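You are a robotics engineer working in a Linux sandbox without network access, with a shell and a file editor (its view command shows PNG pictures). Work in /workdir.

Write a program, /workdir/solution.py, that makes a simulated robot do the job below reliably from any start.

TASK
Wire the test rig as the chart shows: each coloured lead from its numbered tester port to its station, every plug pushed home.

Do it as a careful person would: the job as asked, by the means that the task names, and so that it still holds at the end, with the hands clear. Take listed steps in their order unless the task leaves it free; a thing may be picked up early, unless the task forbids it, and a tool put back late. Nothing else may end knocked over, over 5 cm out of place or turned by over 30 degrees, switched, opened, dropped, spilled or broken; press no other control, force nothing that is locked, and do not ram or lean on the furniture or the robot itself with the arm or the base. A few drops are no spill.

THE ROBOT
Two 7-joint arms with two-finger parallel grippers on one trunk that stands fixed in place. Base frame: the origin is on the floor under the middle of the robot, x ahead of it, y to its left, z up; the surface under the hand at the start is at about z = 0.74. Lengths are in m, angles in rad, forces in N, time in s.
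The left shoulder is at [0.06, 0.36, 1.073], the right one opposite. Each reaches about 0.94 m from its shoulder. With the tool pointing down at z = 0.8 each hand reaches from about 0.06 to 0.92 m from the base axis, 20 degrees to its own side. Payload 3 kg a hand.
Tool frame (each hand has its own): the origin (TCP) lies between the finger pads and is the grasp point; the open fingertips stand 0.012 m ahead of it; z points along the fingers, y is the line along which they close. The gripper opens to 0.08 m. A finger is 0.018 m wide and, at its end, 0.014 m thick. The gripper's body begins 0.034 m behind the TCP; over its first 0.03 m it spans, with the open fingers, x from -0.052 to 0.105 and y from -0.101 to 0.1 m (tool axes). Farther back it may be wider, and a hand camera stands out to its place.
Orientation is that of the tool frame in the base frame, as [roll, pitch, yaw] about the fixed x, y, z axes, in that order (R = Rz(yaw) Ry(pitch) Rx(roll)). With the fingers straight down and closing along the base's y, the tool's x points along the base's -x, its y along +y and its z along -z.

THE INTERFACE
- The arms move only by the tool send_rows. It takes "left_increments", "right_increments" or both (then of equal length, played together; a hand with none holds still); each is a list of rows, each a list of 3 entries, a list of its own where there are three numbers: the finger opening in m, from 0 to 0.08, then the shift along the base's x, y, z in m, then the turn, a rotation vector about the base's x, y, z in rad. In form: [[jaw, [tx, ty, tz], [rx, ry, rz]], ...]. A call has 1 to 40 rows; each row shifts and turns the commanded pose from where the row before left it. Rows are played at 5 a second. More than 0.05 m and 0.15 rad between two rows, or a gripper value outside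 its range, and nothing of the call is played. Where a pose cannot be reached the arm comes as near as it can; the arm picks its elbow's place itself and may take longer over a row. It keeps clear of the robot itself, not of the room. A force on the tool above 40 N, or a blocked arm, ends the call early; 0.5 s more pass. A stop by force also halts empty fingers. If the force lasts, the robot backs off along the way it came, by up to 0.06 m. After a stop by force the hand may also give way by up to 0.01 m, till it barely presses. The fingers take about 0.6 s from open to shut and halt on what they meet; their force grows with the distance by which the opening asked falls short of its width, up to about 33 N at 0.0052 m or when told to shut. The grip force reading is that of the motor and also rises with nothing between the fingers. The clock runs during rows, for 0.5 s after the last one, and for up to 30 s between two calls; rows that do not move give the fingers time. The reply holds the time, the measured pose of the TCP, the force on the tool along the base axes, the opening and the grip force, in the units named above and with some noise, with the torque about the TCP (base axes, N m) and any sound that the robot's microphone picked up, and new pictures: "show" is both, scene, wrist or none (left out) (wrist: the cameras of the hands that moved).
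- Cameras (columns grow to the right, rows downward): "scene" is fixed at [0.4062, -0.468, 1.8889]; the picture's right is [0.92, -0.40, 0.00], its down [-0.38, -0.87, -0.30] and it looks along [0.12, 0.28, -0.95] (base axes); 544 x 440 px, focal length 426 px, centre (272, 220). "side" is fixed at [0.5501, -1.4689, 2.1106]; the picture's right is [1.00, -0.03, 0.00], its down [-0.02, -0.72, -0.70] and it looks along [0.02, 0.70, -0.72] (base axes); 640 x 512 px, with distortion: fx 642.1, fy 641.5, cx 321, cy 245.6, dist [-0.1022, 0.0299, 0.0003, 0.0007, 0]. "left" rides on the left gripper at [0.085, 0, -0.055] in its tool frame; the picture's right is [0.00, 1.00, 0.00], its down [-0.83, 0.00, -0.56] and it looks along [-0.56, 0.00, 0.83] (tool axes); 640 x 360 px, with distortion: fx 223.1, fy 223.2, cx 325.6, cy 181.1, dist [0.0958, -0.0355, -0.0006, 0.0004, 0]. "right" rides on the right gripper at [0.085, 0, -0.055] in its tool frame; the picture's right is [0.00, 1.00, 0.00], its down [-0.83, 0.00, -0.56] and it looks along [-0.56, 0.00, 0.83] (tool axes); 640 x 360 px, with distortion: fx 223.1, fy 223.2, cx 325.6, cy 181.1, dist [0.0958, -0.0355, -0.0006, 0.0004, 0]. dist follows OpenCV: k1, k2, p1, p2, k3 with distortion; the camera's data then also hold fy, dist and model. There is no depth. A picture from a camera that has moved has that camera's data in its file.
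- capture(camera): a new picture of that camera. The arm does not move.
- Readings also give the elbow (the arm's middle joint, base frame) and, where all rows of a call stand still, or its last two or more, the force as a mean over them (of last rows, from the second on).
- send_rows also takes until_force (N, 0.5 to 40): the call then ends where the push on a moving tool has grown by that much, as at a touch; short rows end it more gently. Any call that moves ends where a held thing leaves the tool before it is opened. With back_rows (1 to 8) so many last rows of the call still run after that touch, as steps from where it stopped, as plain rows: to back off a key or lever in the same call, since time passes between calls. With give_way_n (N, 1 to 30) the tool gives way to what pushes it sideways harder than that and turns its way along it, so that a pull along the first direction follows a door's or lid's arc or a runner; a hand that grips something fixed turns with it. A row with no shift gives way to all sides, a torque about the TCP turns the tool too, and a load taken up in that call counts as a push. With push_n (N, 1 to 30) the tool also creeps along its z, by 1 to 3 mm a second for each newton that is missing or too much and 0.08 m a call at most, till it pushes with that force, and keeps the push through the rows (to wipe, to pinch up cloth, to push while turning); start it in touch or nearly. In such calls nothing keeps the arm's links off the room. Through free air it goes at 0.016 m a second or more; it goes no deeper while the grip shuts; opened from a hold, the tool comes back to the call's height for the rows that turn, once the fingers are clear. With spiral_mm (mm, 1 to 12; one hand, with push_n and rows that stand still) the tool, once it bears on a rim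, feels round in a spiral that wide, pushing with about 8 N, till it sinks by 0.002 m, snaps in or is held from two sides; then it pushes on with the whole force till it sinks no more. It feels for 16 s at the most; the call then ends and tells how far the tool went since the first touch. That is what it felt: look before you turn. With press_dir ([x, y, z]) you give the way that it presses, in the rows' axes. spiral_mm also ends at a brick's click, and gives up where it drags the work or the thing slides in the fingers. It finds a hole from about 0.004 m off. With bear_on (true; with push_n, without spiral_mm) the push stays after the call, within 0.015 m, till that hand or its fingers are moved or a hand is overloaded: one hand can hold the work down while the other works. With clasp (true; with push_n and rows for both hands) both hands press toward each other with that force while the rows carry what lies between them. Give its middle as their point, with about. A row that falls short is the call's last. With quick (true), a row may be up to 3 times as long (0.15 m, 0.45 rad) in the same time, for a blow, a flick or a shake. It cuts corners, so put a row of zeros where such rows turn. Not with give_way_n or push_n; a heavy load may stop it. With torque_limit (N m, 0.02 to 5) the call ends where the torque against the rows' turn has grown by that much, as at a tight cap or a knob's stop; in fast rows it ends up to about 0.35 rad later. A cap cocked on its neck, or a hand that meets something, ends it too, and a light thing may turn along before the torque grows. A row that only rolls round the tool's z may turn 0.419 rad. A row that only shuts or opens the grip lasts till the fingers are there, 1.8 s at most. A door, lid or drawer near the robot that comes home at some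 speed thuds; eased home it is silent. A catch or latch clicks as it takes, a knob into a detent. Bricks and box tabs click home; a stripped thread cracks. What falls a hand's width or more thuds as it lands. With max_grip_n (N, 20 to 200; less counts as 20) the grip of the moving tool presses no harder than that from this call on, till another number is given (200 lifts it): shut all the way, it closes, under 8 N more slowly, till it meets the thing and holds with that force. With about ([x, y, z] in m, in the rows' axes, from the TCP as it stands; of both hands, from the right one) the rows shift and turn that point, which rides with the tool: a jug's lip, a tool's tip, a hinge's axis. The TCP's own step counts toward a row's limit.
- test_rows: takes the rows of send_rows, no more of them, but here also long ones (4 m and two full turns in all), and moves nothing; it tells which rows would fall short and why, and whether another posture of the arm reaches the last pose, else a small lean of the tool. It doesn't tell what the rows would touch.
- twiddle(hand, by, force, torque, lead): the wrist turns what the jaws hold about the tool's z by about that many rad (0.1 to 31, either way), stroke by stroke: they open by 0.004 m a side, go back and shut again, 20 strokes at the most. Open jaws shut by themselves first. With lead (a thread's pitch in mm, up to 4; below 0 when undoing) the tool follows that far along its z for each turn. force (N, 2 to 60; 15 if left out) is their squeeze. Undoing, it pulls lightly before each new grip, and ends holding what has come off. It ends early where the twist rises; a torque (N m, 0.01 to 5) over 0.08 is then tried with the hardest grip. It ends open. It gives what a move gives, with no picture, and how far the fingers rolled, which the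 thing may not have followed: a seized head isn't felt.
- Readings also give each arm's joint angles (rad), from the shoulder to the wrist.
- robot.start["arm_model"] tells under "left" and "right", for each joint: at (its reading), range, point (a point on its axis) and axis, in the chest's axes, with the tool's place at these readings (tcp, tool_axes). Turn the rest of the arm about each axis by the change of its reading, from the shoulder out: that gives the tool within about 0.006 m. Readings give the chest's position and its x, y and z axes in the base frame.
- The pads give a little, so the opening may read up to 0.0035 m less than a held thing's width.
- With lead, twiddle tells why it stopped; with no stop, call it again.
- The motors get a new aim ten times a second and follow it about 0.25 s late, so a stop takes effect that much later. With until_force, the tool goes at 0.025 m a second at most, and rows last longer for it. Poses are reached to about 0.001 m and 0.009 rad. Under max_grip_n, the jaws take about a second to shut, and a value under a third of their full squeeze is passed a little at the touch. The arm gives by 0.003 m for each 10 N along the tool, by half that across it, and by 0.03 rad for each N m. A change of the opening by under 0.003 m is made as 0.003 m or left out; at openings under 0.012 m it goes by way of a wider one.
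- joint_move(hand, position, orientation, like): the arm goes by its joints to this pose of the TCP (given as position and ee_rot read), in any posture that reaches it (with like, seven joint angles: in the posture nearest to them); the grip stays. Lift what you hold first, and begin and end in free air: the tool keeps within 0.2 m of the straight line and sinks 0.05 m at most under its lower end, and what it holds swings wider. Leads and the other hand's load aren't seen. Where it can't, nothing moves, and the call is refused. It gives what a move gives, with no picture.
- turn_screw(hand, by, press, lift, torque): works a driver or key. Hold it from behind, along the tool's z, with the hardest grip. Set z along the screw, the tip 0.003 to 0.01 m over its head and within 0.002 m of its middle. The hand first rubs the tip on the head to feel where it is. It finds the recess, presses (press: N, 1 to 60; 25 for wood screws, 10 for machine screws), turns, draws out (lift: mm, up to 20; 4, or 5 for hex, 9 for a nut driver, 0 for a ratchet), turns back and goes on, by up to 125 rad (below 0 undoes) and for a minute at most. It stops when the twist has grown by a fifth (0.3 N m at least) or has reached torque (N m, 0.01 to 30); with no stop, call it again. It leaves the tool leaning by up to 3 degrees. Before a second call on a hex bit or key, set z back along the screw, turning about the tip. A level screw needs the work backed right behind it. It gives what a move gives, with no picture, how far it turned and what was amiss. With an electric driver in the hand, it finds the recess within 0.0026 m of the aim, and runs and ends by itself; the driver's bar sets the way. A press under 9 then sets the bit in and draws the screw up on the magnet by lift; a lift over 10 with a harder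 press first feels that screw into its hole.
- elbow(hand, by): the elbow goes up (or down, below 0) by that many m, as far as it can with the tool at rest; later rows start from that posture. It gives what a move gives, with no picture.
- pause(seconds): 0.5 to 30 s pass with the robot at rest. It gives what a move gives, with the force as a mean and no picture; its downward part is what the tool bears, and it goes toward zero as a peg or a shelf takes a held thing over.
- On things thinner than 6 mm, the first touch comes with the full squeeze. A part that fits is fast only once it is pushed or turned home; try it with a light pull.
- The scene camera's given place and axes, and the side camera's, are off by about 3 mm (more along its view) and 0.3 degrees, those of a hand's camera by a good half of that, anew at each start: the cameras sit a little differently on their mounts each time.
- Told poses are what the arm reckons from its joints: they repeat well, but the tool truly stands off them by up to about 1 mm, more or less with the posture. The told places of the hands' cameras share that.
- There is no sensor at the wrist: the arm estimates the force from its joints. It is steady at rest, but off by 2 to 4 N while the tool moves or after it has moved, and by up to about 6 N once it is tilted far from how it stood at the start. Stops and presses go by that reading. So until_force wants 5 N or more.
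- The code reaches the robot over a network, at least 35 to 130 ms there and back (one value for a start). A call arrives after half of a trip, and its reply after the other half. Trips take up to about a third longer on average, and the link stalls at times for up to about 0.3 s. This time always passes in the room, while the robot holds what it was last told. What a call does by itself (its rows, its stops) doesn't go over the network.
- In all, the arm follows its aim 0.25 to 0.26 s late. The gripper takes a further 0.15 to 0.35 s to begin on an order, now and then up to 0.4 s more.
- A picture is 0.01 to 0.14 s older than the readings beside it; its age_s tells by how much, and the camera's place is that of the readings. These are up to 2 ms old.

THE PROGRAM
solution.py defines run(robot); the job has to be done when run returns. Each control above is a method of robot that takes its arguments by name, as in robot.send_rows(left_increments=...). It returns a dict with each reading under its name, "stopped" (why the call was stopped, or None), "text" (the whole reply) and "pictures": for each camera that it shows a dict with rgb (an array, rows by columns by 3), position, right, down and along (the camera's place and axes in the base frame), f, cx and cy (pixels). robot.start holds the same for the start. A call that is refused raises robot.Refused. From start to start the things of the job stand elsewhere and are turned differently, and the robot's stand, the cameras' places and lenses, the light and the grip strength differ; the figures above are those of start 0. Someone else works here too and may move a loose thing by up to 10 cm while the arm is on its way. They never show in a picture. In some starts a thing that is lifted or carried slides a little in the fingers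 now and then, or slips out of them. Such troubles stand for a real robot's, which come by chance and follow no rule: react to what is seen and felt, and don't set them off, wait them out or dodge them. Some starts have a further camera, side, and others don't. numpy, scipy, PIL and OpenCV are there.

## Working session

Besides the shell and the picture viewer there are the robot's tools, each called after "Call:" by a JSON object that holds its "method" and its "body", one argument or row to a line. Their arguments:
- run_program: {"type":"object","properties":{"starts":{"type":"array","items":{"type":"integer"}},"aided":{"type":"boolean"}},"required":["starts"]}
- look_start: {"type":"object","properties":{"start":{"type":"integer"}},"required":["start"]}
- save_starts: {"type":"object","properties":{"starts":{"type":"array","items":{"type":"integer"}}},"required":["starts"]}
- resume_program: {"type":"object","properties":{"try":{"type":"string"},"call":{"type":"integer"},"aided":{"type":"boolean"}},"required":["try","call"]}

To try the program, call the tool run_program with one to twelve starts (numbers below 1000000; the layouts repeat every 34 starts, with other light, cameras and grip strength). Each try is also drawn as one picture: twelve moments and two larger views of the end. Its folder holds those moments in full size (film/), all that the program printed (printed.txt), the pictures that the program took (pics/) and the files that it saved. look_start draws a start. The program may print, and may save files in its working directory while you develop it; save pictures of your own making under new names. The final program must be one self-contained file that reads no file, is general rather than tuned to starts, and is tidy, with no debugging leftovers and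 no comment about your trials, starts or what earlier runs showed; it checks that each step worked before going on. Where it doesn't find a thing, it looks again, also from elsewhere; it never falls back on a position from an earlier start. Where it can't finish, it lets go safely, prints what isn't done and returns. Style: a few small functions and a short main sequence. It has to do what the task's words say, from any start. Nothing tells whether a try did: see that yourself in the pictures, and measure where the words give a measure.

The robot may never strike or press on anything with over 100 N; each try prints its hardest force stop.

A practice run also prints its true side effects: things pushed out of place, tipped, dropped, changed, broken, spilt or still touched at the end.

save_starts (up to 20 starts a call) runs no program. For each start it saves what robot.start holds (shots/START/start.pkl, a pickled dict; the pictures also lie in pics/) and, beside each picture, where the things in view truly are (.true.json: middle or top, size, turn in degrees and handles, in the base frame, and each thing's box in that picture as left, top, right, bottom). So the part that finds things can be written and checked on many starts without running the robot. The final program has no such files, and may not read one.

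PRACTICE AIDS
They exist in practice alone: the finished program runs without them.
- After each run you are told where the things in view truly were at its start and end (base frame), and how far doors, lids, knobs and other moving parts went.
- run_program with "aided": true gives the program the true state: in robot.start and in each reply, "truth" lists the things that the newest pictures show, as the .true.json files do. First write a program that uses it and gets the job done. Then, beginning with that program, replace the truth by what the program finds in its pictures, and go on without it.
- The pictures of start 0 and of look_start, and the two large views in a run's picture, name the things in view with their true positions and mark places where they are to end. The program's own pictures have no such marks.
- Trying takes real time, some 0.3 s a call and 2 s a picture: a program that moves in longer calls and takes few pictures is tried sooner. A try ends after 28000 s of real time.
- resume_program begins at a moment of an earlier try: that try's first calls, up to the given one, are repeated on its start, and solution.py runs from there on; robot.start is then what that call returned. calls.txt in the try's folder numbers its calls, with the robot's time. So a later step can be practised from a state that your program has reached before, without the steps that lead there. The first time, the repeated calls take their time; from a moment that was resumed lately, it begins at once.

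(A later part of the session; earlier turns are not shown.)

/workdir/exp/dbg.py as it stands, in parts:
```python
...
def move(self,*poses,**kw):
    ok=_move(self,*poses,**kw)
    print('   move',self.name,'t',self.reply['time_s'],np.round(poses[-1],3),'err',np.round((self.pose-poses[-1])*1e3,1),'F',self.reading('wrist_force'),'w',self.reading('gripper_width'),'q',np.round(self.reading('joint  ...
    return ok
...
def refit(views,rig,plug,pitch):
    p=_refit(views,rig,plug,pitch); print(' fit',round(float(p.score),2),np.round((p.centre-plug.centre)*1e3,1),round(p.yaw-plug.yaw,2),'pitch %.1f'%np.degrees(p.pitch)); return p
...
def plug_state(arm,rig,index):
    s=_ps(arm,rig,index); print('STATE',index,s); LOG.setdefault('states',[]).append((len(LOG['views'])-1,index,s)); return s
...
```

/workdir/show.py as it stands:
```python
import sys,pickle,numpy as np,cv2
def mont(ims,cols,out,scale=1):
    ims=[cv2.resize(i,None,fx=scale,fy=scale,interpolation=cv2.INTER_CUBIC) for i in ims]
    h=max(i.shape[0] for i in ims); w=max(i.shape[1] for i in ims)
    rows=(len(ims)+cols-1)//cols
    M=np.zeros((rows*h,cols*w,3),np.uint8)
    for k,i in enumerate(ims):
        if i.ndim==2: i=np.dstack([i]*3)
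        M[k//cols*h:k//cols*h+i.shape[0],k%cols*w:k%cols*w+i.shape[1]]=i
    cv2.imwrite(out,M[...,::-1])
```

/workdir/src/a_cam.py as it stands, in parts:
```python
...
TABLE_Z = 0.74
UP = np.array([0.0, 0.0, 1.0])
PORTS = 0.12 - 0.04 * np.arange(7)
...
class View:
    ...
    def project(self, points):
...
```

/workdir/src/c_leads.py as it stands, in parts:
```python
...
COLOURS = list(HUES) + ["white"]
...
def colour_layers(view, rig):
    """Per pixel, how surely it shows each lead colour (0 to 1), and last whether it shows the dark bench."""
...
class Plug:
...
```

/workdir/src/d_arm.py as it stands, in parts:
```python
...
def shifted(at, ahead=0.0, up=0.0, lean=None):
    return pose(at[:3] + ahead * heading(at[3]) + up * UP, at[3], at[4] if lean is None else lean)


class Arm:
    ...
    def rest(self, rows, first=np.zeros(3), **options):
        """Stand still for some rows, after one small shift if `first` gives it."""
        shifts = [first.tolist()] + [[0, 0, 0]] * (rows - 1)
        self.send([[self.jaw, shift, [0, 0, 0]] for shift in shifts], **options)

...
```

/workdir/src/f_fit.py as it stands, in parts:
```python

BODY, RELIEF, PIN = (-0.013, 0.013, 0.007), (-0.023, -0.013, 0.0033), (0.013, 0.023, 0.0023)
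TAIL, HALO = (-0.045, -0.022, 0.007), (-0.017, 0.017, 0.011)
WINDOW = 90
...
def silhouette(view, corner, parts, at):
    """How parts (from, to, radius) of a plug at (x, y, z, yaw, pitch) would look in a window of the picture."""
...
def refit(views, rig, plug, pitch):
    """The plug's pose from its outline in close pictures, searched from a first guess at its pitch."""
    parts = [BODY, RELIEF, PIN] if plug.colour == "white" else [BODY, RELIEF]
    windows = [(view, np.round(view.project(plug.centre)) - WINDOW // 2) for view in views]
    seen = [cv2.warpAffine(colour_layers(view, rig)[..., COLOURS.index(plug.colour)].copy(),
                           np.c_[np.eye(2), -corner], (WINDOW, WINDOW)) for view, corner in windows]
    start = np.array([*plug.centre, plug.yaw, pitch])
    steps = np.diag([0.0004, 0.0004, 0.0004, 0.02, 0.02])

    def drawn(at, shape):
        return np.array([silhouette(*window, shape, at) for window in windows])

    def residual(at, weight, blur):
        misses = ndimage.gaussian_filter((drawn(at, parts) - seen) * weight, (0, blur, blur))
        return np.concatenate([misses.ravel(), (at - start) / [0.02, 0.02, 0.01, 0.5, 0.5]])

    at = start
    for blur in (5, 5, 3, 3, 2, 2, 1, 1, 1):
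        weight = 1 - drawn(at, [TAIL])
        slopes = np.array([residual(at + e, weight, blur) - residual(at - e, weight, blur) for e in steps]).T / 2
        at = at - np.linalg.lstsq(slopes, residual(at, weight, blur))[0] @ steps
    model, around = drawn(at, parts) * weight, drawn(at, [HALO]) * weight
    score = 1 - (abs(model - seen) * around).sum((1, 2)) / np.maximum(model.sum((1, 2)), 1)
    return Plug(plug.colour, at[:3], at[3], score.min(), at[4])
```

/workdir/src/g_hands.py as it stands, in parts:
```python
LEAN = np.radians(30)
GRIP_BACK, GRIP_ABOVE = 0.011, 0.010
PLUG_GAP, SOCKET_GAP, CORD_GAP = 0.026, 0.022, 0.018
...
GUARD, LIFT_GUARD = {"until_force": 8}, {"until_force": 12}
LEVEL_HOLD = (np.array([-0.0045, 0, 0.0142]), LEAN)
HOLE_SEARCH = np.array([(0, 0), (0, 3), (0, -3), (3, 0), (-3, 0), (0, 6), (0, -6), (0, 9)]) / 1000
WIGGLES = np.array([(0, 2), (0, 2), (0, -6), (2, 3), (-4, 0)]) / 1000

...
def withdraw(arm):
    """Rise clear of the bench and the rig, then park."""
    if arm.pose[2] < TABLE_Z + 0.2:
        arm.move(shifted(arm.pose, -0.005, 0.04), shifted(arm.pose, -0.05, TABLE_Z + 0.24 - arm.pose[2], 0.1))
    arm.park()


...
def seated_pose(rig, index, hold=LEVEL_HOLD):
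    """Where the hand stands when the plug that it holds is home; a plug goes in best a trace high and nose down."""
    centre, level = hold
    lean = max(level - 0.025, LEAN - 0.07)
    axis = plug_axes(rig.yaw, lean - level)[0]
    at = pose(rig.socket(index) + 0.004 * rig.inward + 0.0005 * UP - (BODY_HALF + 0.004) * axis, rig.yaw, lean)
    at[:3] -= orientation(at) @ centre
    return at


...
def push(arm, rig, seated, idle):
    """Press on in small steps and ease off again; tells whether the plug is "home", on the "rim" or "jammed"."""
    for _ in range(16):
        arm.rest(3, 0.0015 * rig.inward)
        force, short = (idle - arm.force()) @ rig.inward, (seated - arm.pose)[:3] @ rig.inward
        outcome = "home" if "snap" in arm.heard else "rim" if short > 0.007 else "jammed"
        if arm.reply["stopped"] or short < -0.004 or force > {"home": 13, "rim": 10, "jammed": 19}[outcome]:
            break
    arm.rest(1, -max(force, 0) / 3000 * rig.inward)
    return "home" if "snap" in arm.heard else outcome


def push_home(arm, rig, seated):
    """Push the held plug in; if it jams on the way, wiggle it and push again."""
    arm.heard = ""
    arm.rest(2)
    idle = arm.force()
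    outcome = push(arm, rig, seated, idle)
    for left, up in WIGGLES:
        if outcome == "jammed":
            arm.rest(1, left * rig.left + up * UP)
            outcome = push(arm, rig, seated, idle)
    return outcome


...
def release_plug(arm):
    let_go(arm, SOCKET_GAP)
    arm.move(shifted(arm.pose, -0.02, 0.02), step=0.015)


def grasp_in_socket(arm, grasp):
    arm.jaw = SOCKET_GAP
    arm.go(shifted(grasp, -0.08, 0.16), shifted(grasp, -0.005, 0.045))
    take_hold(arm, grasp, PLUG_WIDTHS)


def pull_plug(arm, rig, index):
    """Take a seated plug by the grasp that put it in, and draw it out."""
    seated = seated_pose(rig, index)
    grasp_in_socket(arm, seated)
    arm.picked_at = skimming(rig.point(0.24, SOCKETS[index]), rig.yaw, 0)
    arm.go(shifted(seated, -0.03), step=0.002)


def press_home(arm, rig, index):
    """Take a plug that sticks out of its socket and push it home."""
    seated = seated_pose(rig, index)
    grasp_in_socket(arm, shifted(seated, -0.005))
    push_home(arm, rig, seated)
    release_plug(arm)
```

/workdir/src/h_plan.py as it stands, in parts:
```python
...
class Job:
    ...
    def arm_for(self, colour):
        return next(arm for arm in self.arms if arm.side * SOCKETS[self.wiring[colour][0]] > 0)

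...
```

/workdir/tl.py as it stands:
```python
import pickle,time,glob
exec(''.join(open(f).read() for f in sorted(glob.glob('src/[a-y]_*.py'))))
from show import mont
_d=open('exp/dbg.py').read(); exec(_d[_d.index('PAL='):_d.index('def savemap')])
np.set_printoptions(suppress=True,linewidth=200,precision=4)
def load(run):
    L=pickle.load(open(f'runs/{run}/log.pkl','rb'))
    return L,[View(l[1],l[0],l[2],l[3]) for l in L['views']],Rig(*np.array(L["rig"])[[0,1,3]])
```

```bash
cd /workdir; for s in 0 5 7; do echo "== $s"; grep -E "^PICK|SIGHT| hold|^TRIAL|PUSH|FAILED|PROUD|STATE|ENDED|Trying|!!" runs/018_start$s/out.txt | grep -v "pop$" | sed -E 's/PUSH (\w+) (.*) ([^ ]+ [^ ]+ [^ ]+ [^ ]+ \|)/PUSH \1 .. \3/' | cut -c1-190; done
```

```text
== 0
PICK left blue [0.321 0.522 0.007] 1.57
 SIGHT score 0.93 pitch -10.3 z 2.1 truth (array([-0.2, -0.1,  0.1]), 83)
 hold [-4.4  0.  14.4] level 29.9 w 0.0128 grip 33.2
 PUSH home .. -5.6:13 -1.8:8* -1.3:10 -1.3:13 | yz [-0.1  0.1] [ 0.4 -0.3] Fyz [-3.5  0.1] w 0.0128
PICK left blue [0.325 0.006 0.007] -2.23
 SIGHT score 0.94 pitch -2.2 z 0.0 truth (array([0.1, 0.1, 0. ]), 90)
 hold [-4.9  0.  14.8] level 29.7 w 0.0128 grip 33.0
 PUSH home .. -3.6:13 -0.1:8* 0.4:12 0.7:17 | yz [0.4 0.2] [ 0.2 -1.2] Fyz [-3.8 -0. ] w 0.0128
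TRIAL left 2 (0, 0, 6)
 PUSH home .. -5.1:11 -4.8:14 -1.4:10* -0.7:13 | yz [0.2 0.2] [0.7 0.3] Fyz [-3.5 -1.4] w 0.0128
TRIAL left 2 (0, -1.5, 0)
 PUSH jammed .. -5.7:8 -5.4:12 -5.2:14 -4.8:20 | yz [0.1 0.1] [-0.8 -1.1] Fyz [-6.1  0.6] w 0.0128
 PUSH home .. -4.0:13 -3.8:16 0.5:12* 0.6:18 | yz [-0.1  1.3] [-0.4  2.3] Fyz [-4.3  1.6] w 0.0128
TRIAL left 2 (0, 0, 9)
 PUSH jammed .. -6.3:8 -6.1:15 -5.9:18 -5.8:20 | yz [ 0.3 -0.3] [-0.2 -1.6] Fyz [-6.6 -2.2] w 0.0128
 PUSH jammed .. -5.5:10 -5.0:14 -4.7:16 -4.2:22 | yz [0.4 0.6] [-0.3  0.9] Fyz [-8.4 -1.4] w 0.0128
 PUSH home .. -3.3:16 0.8:11* 0.8:11 0.8:18 | yz [0.4 2.3] [0.1 3.6] Fyz [-6.8 -1. ] w 0.0128
TRIAL left 2 (0, -5, 0)
 PUSH rim .. -10.5:1 -9.0:3 -9.0:8 -9.0:11 | yz [-0.4 -0.4] [-0.6  0.1] Fyz [-2.  -1.1] w 0.0128
 PUSH jammed .. -5.2:11 -5.0:15 -4.8:18 -4.6:22 | yz [-0.2  2.5] [-0.2  1.9] Fyz [-4.1 -1. ] w 0.0128
 PUSH jammed .. -4.9:8 -4.4:12 -4.0:16 -3.2:19 | yz [-0.1  3.9] [-0.5  4.1] Fyz [-7.2 -1.7] w 0.0128
 PUSH jammed .. -3.7:11 -3.6:15 -3.4:17 -3.1:20 | yz [-0.2  6.3] [-1.1  7. ] Fyz [-5.2  1. ] w 0.0128
 PUSH jammed -3.5:5 -3.4:12 -3.3:15 -2.9:22 | yz [-0.4  4.2] [-0.9  3. ] Fyz [-6.1 -5.2] w 0.0128
   !! 769.5 stopped in row 2 (left hand): the force on the tool passed its limit at 40 N (the readings are from after the  snap
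 PUSH home .. -3.6:11 -3.3:14 -2.7:17 -0.0:-2* | yz [0.2 3.7] [0.2 4.4] Fyz [3.1 0.3] w 0.0128
TRIAL left 2 (0, 5, 0)
 PUSH rim .. -8.3:3 -8.3:7 -8.3:10 -8.0:15 | yz [-0.7 -0.2] [-1.5 -1.3] Fyz [-3.8 -0.5] w 0.0128
 PUSH rim .. -8.8:1 -8.0:5 -7.8:8 -7.7:12 | yz [-0.   2.2] [-0.5  2.7] Fyz [-2.4 -1.6] w 0.0128
 PUSH home .. -3.1:10 -2.6:13 -0.2:11* 0.8:14 | yz [ 0.1 -3.3] [-0.  -4.1] Fyz [-2.8  0.3] w 0.0128
TRIAL left 2 (0, 0, 6)
 PUSH jammed .. -5.9:9 -5.8:11 -5.5:14 -5.0:19 | yz [-0.   0.5] [-0.3 -0.1] Fyz [-4.4 -0.5] w 0.0128
 PUSH home .. -4.2:13 -0.4:7* 0.1:9 0.1:14 | yz [0.3 3.3] [-0.2  3.5] Fyz [-4.1 -1.3] w 0.0128
TRIAL left 2 (0, -1.5, 3)
 PUSH jammed .. -5.9:9 -5.4:12 -5.3:16 -5.2:20 | yz [ 0.5 -0.1] [-0.2 -0.7] Fyz [-3.5 -2.9] w 0.0128
 PUSH home .. -4.8:12 -4.3:15 -0.3:10* -0.3:15 | yz [0.3 0.6] [0.1 1.4] Fyz [-2.3 -0.5] w 0.0128
TRIAL left 2 (3.5, 0, 0)
 PUSH home .. -3.7:15 0.1:12* 0.4:13 0.6:16 | yz [0.1 0.6] [-2.   0.4] Fyz [-0.8 -1. ] w 0.0128
TRIAL left 2 (0, 0, 12)
 PUSH jammed .. -6.6:10 -6.6:14 -6.6:17 -6.6:20 | yz [-0.2 -0.5] [-0.1 -1.5] Fyz [-7.2 -1.8] w 0.0128
 PUSH jammed .. -6.4:12 -6.1:15 -5.9:18 -5.5:23 | yz [0.4 0.5] [-0.4  0.8] Fyz [-5.8  0.6] w 0.0128
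 PUSH home .. -4.8:14 -1.6:11* -0.2:13 -0.2:18 | yz [0.4 3.3] [0.2 4.3] Fyz [-6.4 -0.3] w 0.0128
TRIAL left 2 (0, 0, 9)
 PUSH jammed .. -6.1:11 -5.9:13 -5.9:18 -5.5:20 | yz [-0.1  0.2] [-0.4 -1.2] Fyz [-7.   2.5] w 0.0128
 PUSH jammed .. -5.3:10 -4.8:14 -4.5:17 -4.2:21 | yz [0.4 0.5] [-0.3  0.8] Fyz [-7.6  2.1] w 0.0128
 PUSH home .. -4.0:12 -0.8:11* 0.5:9 0.7:15 | yz [0.2 3.2] [0.2 3.6] Fyz [-6.2  1.4] w 0.0128
TRIAL left 2 (-3.5, 0, 0)
 PUSH rim .. -9.0:-1 -9.0:5 -8.9:8 -8.8:15 | yz [-0.3  0.3] [-0.9 -0.1] Fyz [-2.1 -1.9] w 0.0128
 PUSH rim .. -9.0:-2 -8.8:5 -8.8:9 -8.7:12 | yz [0.6 3.1] [-0.3  3. ] Fyz [-3.3 -1. ] w 0.0128
 PUSH rim .. -9.9:-0 -8.9:2 -8.9:8 -8.8:12 | yz [-0.  -2.9] [-0.5 -2.7] Fyz [-2.  -0.8] w 0.0128
 PUSH home .. -3.8:13 -3.1:18 0.7:11* 0.7:15 | yz [ 3.2 -0. ] [ 3.3 -0.8] Fyz [-4.1 -1.4] w 0.0128
   !! 1083.0 stopped in row 2 (left hand): the force on the tool passed its limit at 40 N (the readings are from after the  None
ENDED Trouble('stopped in row 2 (left hand): the force on the tool passed its limit at 40 N (the readings are from after the stop); the commanded pose is now the measured one')
== 5
PICK right purple [ 0.211 -0.146  0.007] 1.05
 SIGHT score 0.93 pitch -2.2 z 0.8 truth None
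 hold [-4.5 -0.  13.8] level 29.7 w 0.0128 grip 29.4
 PUSH home .. -3.7:15 0.4:10* 0.5:11 0.6:16 | yz [ 0.5 -0.7] [ 0.4 -0.6] Fyz [-2.6 -4. ] w 0.0128
PICK right purple [ 0.271 -0.156  0.007] 1.96
 SIGHT score 0.94 pitch -2.5 z 0.6 truth None
 hold [-4.5  0.  14.1] level 29.9 w 0.0126 grip 28.6
 PUSH home .. -4.2:14 -0.8:9* -0.3:12 0.0:17 | yz [-0.6 -0.9] [ 0.4 -1.3] Fyz [-3.1 -1.8] w 0.0126
TRIAL right 6 (0, 0, 6)
 PUSH jammed .. -6.4:10 -5.8:15 -5.9:18 -5.4:19 | yz [-0.2 -0.3] [ 0.9 -1.9] Fyz [-0.4  0.8] w 0.0128
 PUSH jammed .. -4.2:14 -4.1:15 -3.7:18 -2.9:20 | yz [0.3 0.6] [0.7 0.3] Fyz [-0.4  0.4] w 0.0128
 PUSH home .. -2.8:15 1.3:9* 1.3:13 1.4:17 | yz [0.4 2.8] [0.8 3.1] Fyz [-0.6  0.9] w 0.0128
TRIAL right 6 (0, -1.5, 0)
 PUSH jammed .. -4.9:12 -4.5:15 -4.2:18 -3.2:19 | yz [-0.6 -0.8] [ 0.9 -2.3] Fyz [ 0.4 -0.2] w 0.0128
 PUSH home .. -3.2:10 -2.5:13 0.2:12* 1.0:16 | yz [0.6 0.3] [0.8 0.9] Fyz [-0.8  0.2] w 0.0128
TRIAL right 6 (0, 0, 9)
 PUSH jammed .. -5.8:10 -5.4:13 -5.1:16 -4.8:20 | yz [0.5 0.3] [ 1.  -2.1] Fyz [3.5 0.5] w 0.0128
 PUSH jammed .. -5.0:9 -4.6:13 -4.2:15 -3.8:19 | yz [0.9 0. ] [1.3 0. ] Fyz [3.1 0.8] w 0.0128
 PUSH jammed .. -3.3:12 -2.9:15 -2.5:17 -1.7:19 | yz [1.  1.8] [1.3 1.4] Fyz [2.9 2. ] w 0.0129
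 PUSH jammed -1.9:9 -1.8:12 -1.4:18 -1.0:20 | yz [1.2 0. ] [ 1.3 -1.5] Fyz [ 3.8 -2.6] w 0.0129
 PUSH jammed .. -1.7:10 -1.7:14 -1.7:18 -1.5:20 | yz [ 1.2 -0.2] [ 1.3 -0.3] Fyz [ 5.8 -0.5] w 0.0129
 PUSH jammed .. -1.5:15 -1.4:18 0.3:19 1.7:21 | yz [ 0.9 -0.1] [ 0.9 -0.2] Fyz [-0.4  0.1] w 0.0129
   FAILED
 PUSH jammed .. 0.5:11 0.8:14 1.1:18 1.4:23 | yz [ 0.4 -0.4] [ 1.1 -0.2] Fyz [2.6 0.5] w 0.0129
 PUSH jammed .. 0.4:9 0.7:13 1.0:18 1.4:22 | yz [1.  0.6] [1.1 0.6] Fyz [1.2 1.9] w 0.0129
 PUSH jammed .. 0.1:11 0.8:15 1.2:19 1.4:22 | yz [1.  1.9] [1.2 2.7] Fyz [0.8 2.9] w 0.0129
 PUSH jammed 0.5:8 1.2:12 1.6:17 1.7:20 | yz [ 0.7 -0.3] [ 1.2 -1. ] Fyz [2.6 0.3] w 0.0128
 PUSH jammed .. 0.4:11 0.5:15 1.1:19 1.5:24 | yz [ 1.  -0.5] [ 1.2 -0.9] Fyz [4.7 4.5] w 0.0128
 PUSH jammed .. 0.6:13 1.1:17 1.5:18 1.9:24 | yz [0.6 0.3] [1. 1.] Fyz [-0.4  2.6] w 0.0128
ENDED AssertionError()
== 7
PICK left blue [0.052 0.431 0.007] 0.13
 SIGHT score 0.94 pitch -3.1 z -0.1 truth (array([-0.2,  0.7, -0.1]), 90)
 hold [-4.2 -0.  13.9] level 29.8 w 0.0129 grip 24.4
 PUSH home .. -3.7:14 -0.3:9* 0.6:11 0.7:15 | yz [-0.5  0. ] [-0.5 -1. ] Fyz [-1.8 -0.2] w 0.0129
PICK left blue [ 0.25  -0.058  0.007] -1.57
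 SIGHT score 0.95 pitch -3.0 z -0.5 truth (array([ 0.5, -0.3, -0.5]), 90)
 hold [-5.5  0.  14.8] level 30.3 w 0.0129 grip 23.6
 PUSH home .. -3.5:14 -3.1:16 0.6:10* 0.6:13 | yz [0.8 0.3] [-0.3 -0.2] Fyz [ 0.  -0.9] w 0.0129
TRIAL left 2 (0, 0, 6)
 PUSH jammed .. -4.9:11 -4.5:14 -4.1:18 -3.8:20 | yz [ 0.9 -0.4] [-0.5 -1.2] Fyz [-0.5  1. ] w 0.0129
 PUSH home .. -3.6:14 0.3:10* 0.8:13 0.8:16 | yz [0.2 0.9] [-0.   1.3] Fyz [-0.6 -0.8] w 0.0129
TRIAL left 2 (0, -1.5, 0)
 PUSH jammed .. -6.3:11 -5.9:14 -5.3:17 -4.9:20 | yz [-0.   0.2] [-0.8 -2. ] Fyz [-3.9 -2.2] w 0.0129
 PUSH home .. -4.6:14 -1.6:12* -0.6:9 -0.2:15 | yz [-0.1  1.3] [-0.4  1. ] Fyz [-0.9 -1.7] w 0.0129
TRIAL left 2 (0, 0, 9)
 PUSH jammed .. -6.4:12 -6.2:14 -5.3:17 -4.6:20 | yz [0.7 0. ] [-0.4 -2.4] Fyz [-3.5 -0.5] w 0.0129
 PUSH jammed .. -4.9:10 -4.3:14 -4.0:17 -3.7:20 | yz [ 0.1 -0.4] [-0.5 -0.4] Fyz [-4.   0.4] w 0.0129
 PUSH home .. -3.0:14 1.0:9* 1.0:10 1.1:15 | yz [-0.   1.8] [-0.3  2.5] Fyz [-4.6 -0.2] w 0.0129
TRIAL left 2 (0, -5, 0)
 PUSH rim .. -9.1:4 -9.0:7 -9.0:9 -8.8:12 | yz [-0.2 -0. ] [-1.4 -1.4] Fyz [-2.2 -0.9] w 0.0129
 PUSH jammed .. -5.1:11 -4.9:14 -4.7:17 -4.0:19 | yz [-0.2  2.6] [-1.2  0.5] Fyz [-3.1 -0.4] w 0.0129
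 PUSH jammed .. -3.6:13 -3.5:15 -3.0:18 -1.5:20 | yz [-0.4  2.5] [-1.   2.2] Fyz [-3.6 -0.6] w 0.0129
 PUSH home .. -1.3:13 0.4:15 0.9:18 1.6:22* | yz [-0.2  5.3] [-0.7  4.8] Fyz [-3.4  1.4] w 0.0129
TRIAL left 2 (0, 5, 0)
 PUSH rim .. -9.0:0 -7.9:2 -7.9:7 -7.8:11 | yz [-0.   0.1] [-0.7 -0.2] Fyz [-1.6 -0.4] w 0.0129
 PUSH rim .. -8.9:0 -7.6:2 -7.4:7 -7.6:11 | yz [0.4 2.8] [-0.1  2.7] Fyz [-3.6 -1.3] w 0.0129
 PUSH jammed .. -3.6:10 -3.1:13 -2.5:16 -2.0:19 | yz [ 0.2 -2.6] [-0.7 -3.4] Fyz [-4.3 -1.4] w 0.0129
 PUSH jammed .. -2.0:9 -2.0:13 -1.9:19 -1.8:21 | yz [-0.2 -2.2] [-0.6 -2. ] Fyz [-4.6  1.1] w 0.0129
 PUSH jammed .. -1.9:9 -1.9:15 -1.9:19 -1.6:22 | yz [-0.2 -0.7] [-0.5  0.1] Fyz [-4.7  3.2] w 0.0129
 PUSH jammed .. -1.5:14 -1.3:15 0.1:16 0.6:20 | yz [-0.3 -2.6] [-0.8 -4.7] Fyz [-2.2 -0. ] w 0.0129
 PUSH jammed -0.3:7 -0.2:11 -0.1:17 0.7:19 | yz [ 0.2 -2.9] [-0.  -2.6] Fyz [-1.1  1.7] w 0.0129
 PUSH jammed -0.1:8 -0.2:12 -0.2:15 0.6:20 | yz [-0.4 -2.3] [-1.1 -3.2] Fyz [-7.   0.1] w 0.0129
   FAILED
 PUSH jammed .. -6.9:12 -6.2:16 -6.1:18 -4.9:19 | yz [ 0.4 -0.8] [-0.9 -1.7] Fyz [-0.5  0.5] w 0.0129
 PUSH home .. -4.5:15 -0.9:11* -0.3:12 -0.1:15 | yz [-0.2  0.5] [-0.6  1.1] Fyz [-0.3 -0.2] w 0.0129
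   !! 825.2 stopped in row 2 (left hand): the force on the tool passed its limit at 40 N (the readings are from after the  None
ENDED Trouble('stopped in row 2 (left hand): the force on the tool passed its limit at 40 N (the readings are from after the stop); the commanded pose is now the measured one')
```

```bash
cd /workdir; cat > t11.py <<'E'
exec(open('tl.py').read())
import sys
ims=[]
for run in sys.argv[1:]:
    L,V,rig=load(run)
    for f in L['fits']:
        vs=V[f[0]:f[0]+2]; p=max((refit(vs,rig,Plug(f[1],f[2],f[3],1),q) for q in (0,-.5)),key=lambda p:p.score)
        print(run,f[1],'| score %.2f z %.1f pitch %.1f'%(p.score,p.centre[2]*1e3-747,np.degrees(p.pitch)))
        for v in vs:
            corner=np.round(v.project(p.centre))-45; S=5
            im=cv2.warpAffine(v.rgb,np.c_[np.eye(2),-corner],(90,90)); im=cv2.resize(im,None,fx=S,fy=S,interpolation=cv2.INTER_CUBIC)
            s=cv2.resize(silhouette(v,corner,[BODY,RELIEF,PIN],np.r_[p.centre,p.yaw,p.pitch]),None,fx=S,fy=S,interpolation=cv2.INTER_LINEAR)
            lay=cv2.resize(cv2.warpAffine(colour_layers(v,rig)[...,COLOURS.index(f[1])].copy(),np.c_[np.eye(2),-corner],(90,90)),None,fx=S,fy=S,interpolation=cv2.INTER_LINEAR)
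            cv2.drawContours(im,cv2.findContours((lay>.5).astype(np.uint8),0,1)[0],-1,(255,255,0),1)
            cv2.drawContours(im,cv2.findContours((s>.5).astype(np.uint8),0,1)[0],-1,(0,255,255),1); im=im[::-1,::-1][50:400,75:375].copy(); cv2.putText(im,'%.0f %.2f'%(np.degrees(p.pitch),p.score),(2,14),0,.5,(255,255,255)); ims.append(im)
mont(ims[:12],4,'v/b.png',1)
E
python t11.py 018_start0 018_start5 018_start7
```

```text
018_start0 blue | score 0.93 z 2.1 pitch -10.3
018_start0 blue | score 0.94 z 0.0 pitch -2.2
018_start5 purple | score 0.93 z 0.8 pitch -2.2
018_start5 purple | score 0.94 z 0.6 pitch -2.5
018_start7 blue | score 0.94 z -0.1 pitch -3.1
018_start7 blue | score 0.95 z -0.5 pitch -3.0
```

View /workdir/v/b.png

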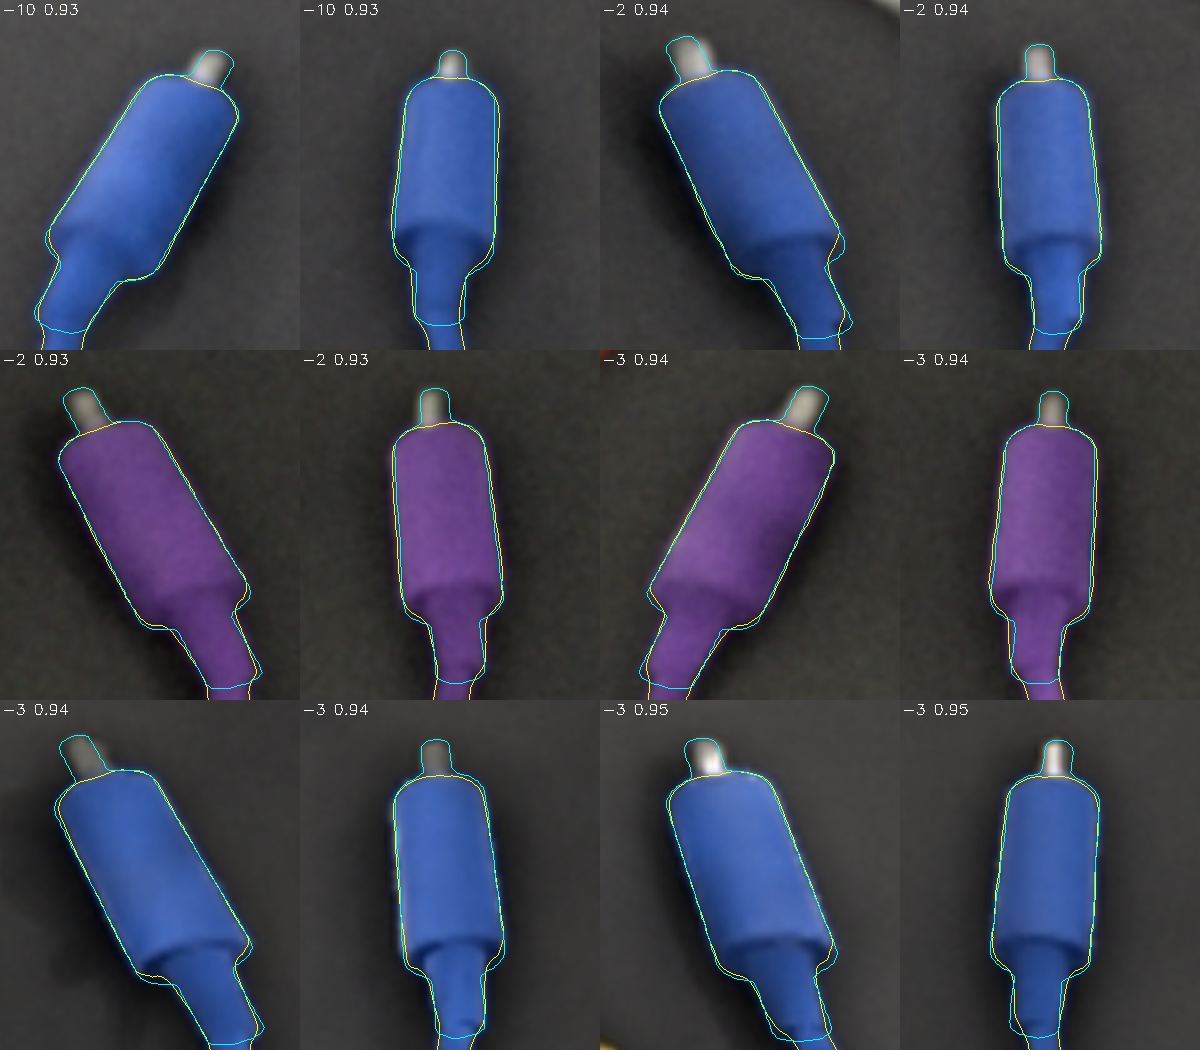

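```bash
cd /workdir; cat > t13.py <<'E'
exec(open('tl.py').read())
S=[]
for run in ('018_start0','018_start5','018_start7'):
    L,V,rig=load(run); S+=[(V[f[0]:f[0]+2],rig,Plug(f[1],f[2],f[3],1)) for f in L['fits']]
for B,R in [((-.013,.013,.007),(-.023,-.013,.0033)),((-.0126,.0126,.0068),(-.022,-.012,.0033)),((-.0123,.0123,.0068),(-.022,-.012,.0033)),((-.0123,.0123,.007),(-.022,-.012,.0033)),((-.012,.012,.0068),(-.021,-.012,.0033)),((-.0126,.0126,.0068),(-.02,-.012,.0034))]:
    BODY,RELIEF=B,R; TAIL=(-.045,R[0]+.001,.007)
    P=[refit(*s,0) for s in S]
    print(B,R,'pitch',np.round(np.degrees([p.pitch for p in P]),1),'z',np.round([p.centre[2]*1e3-747 for p in P],1),'score %.3f'%np.mean([p.score for p in P]))
E
python t13.py
```

```text
(-0.013, 0.013, 0.007) (-0.023, -0.013, 0.0033) pitch [-10.   -1.6  -2.2  -1.8  -3.1  -3. ] z [ 2.1  0.   0.8  0.7 -0.1 -0.5] score 0.940
(-0.0126, 0.0126, 0.0068) (-0.022, -0.012, 0.0033) pitch [-7.6  0.4 -0.2 -0.3 -1.4 -0.6] z [ 2.5  0.3  1.1  1.   0.3 -0.1] score 0.930
(-0.0123, 0.0123, 0.0068) (-0.022, -0.012, 0.0033) pitch [-6.4  0.3 -0.5 -0.  -0.2  0.3] z [ 2.6  0.5  1.2  1.1  0.4 -0. ] score 0.927
(-0.0123, 0.0123, 0.007) (-0.022, -0.012, 0.0033) pitch [-7.2 -0.1 -0.4 -0.6 -1.4 -0.9] z [ 2.4  0.3  1.1  0.9  0.2 -0.2] score 0.948
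(-0.012, 0.012, 0.0068) (-0.021, -0.012, 0.0033) pitch [-5.1  0.4 -0.2  0.8 -0.7  0.7] z [2.7 0.6 1.3 1.2 0.5 0.1] score 0.919
(-0.0126, 0.0126, 0.0068) (-0.02, -0.012, 0.0034) pitch [-7.5 -0.1 -0.8 -0.4 -1.4 -0.8] z [ 2.4  0.3  1.1  1.   0.3 -0.1] score 0.932
```

```bash
cd /workdir; python - <<'E'
s=open('src/f_fit.py').read()
s=s.replace("BODY, RELIEF, PIN = (-0.013, 0.013, 0.007), (-0.023, -0.013, 0.0033), (0.013, 0.023, 0.0023)","BODY, RELIEF, PIN = (-0.0122, 0.0122, 0.007), (-0.022, -0.012, 0.0033), (0.012, 0.022, 0.0022)").replace("TAIL, HALO = (-0.045, -0.022, 0.007)","TAIL, HALO = (-0.045, -0.021, 0.007)")
s=s.replace('''    return Plug(plug.colour, at[:3], at[3], score.min(), at[4])
''','''    resting = TABLE_Z + max(radius * np.cos(at[4]) + end * abs(np.sin(at[4])) for _, end, radius in (BODY, PIN))
    height = at[2] if at[2] > resting + 0.0017 else resting
    return Plug(plug.colour, np.array([*at[:2], height]), at[3], score.min(), at[4])
''')
open('src/f_fit.py','w').write(s)
s=open('src/g_hands.py').read()
s=s.replace("GRIP_BACK, GRIP_ABOVE = 0.011, 0.010","GRIP_BACK, GRIP_ABOVE = 0.012, 0.010").replace("np.array([-0.0045, 0, 0.0142])","np.array([-0.0054, 0, 0.0147])")
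s=s.replace('''is home; a plug goes in best a trace high and nose down."""''','''is home; the tester's tall face limits how upright it is."""''')
s=s.replace("lean = max(level - 0.025, LEAN - 0.07)","lean = max(level, LEAN - (0.04 if index < len(PORTS) else 0.15))").replace("0.004 * rig.inward + 0.0005 * UP","0.004 * rig.inward + 0.001 * UP")
s=s.replace("WIGGLES = np.array([(0, 2), (0, 2), (0, -6), (2, 3), (-4, 0)]) / 1000","WIGGLES = (0.002, 0.002, -0.006)")
s=s.replace('''    for left, up in WIGGLES:
        if outcome == "jammed":
            arm.rest(1, left * rig.left + up * UP)''','''    for up in WIGGLES:
        if outcome == "jammed":
            arm.rest(1, up * UP)''').replace('"jammed": 19','"jammed": 18')
s=s.replace('''    seated = seated_pose(rig, index)
    grasp_in_socket(arm, seated)
''','''    seated = seated_pose(rig, index)
    grasp_in_socket(arm, shifted(seated, -0.001))
''')
open('src/g_hands.py','w').write(s)
E
cat > exp/proud.py <<'E'


_wire = wire
def wire(job):
    amiss = _wire(job); print('RESULT', amiss)
    try:
        for colour, k, by in (('blue', 1, 0.005), ('green', 0, 0.007), ('white', 1, 0.0085), ('red', 0, 0.006), ('orange', 1, 0.01)):
            arm, rig, index = job.arm_for(colour), job.rig, job.wiring[colour][k]
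            base = seated_pose(rig, index); grasp_in_socket(arm, base); arm.heard = ''; arm.move(shifted(base, -by), step=0.002); arm.rest(2)
            print('PROUD', index, by, np.round((arm.pose - base)[:3] * 1e3, 1), arm.heard); release_plug(arm); withdraw(arm)
            s = plug_state(arm, rig, index)
            if s == 'proud': press_home(arm, rig, index); withdraw(arm); plug_state(arm, rig, index)
    except Trouble as e: print('ENDED', repr(e))
    return amiss
STEPS = 45
E
./build.sh exp/dbg.py exp/proud.py
```

```text
1206 solution.py
```

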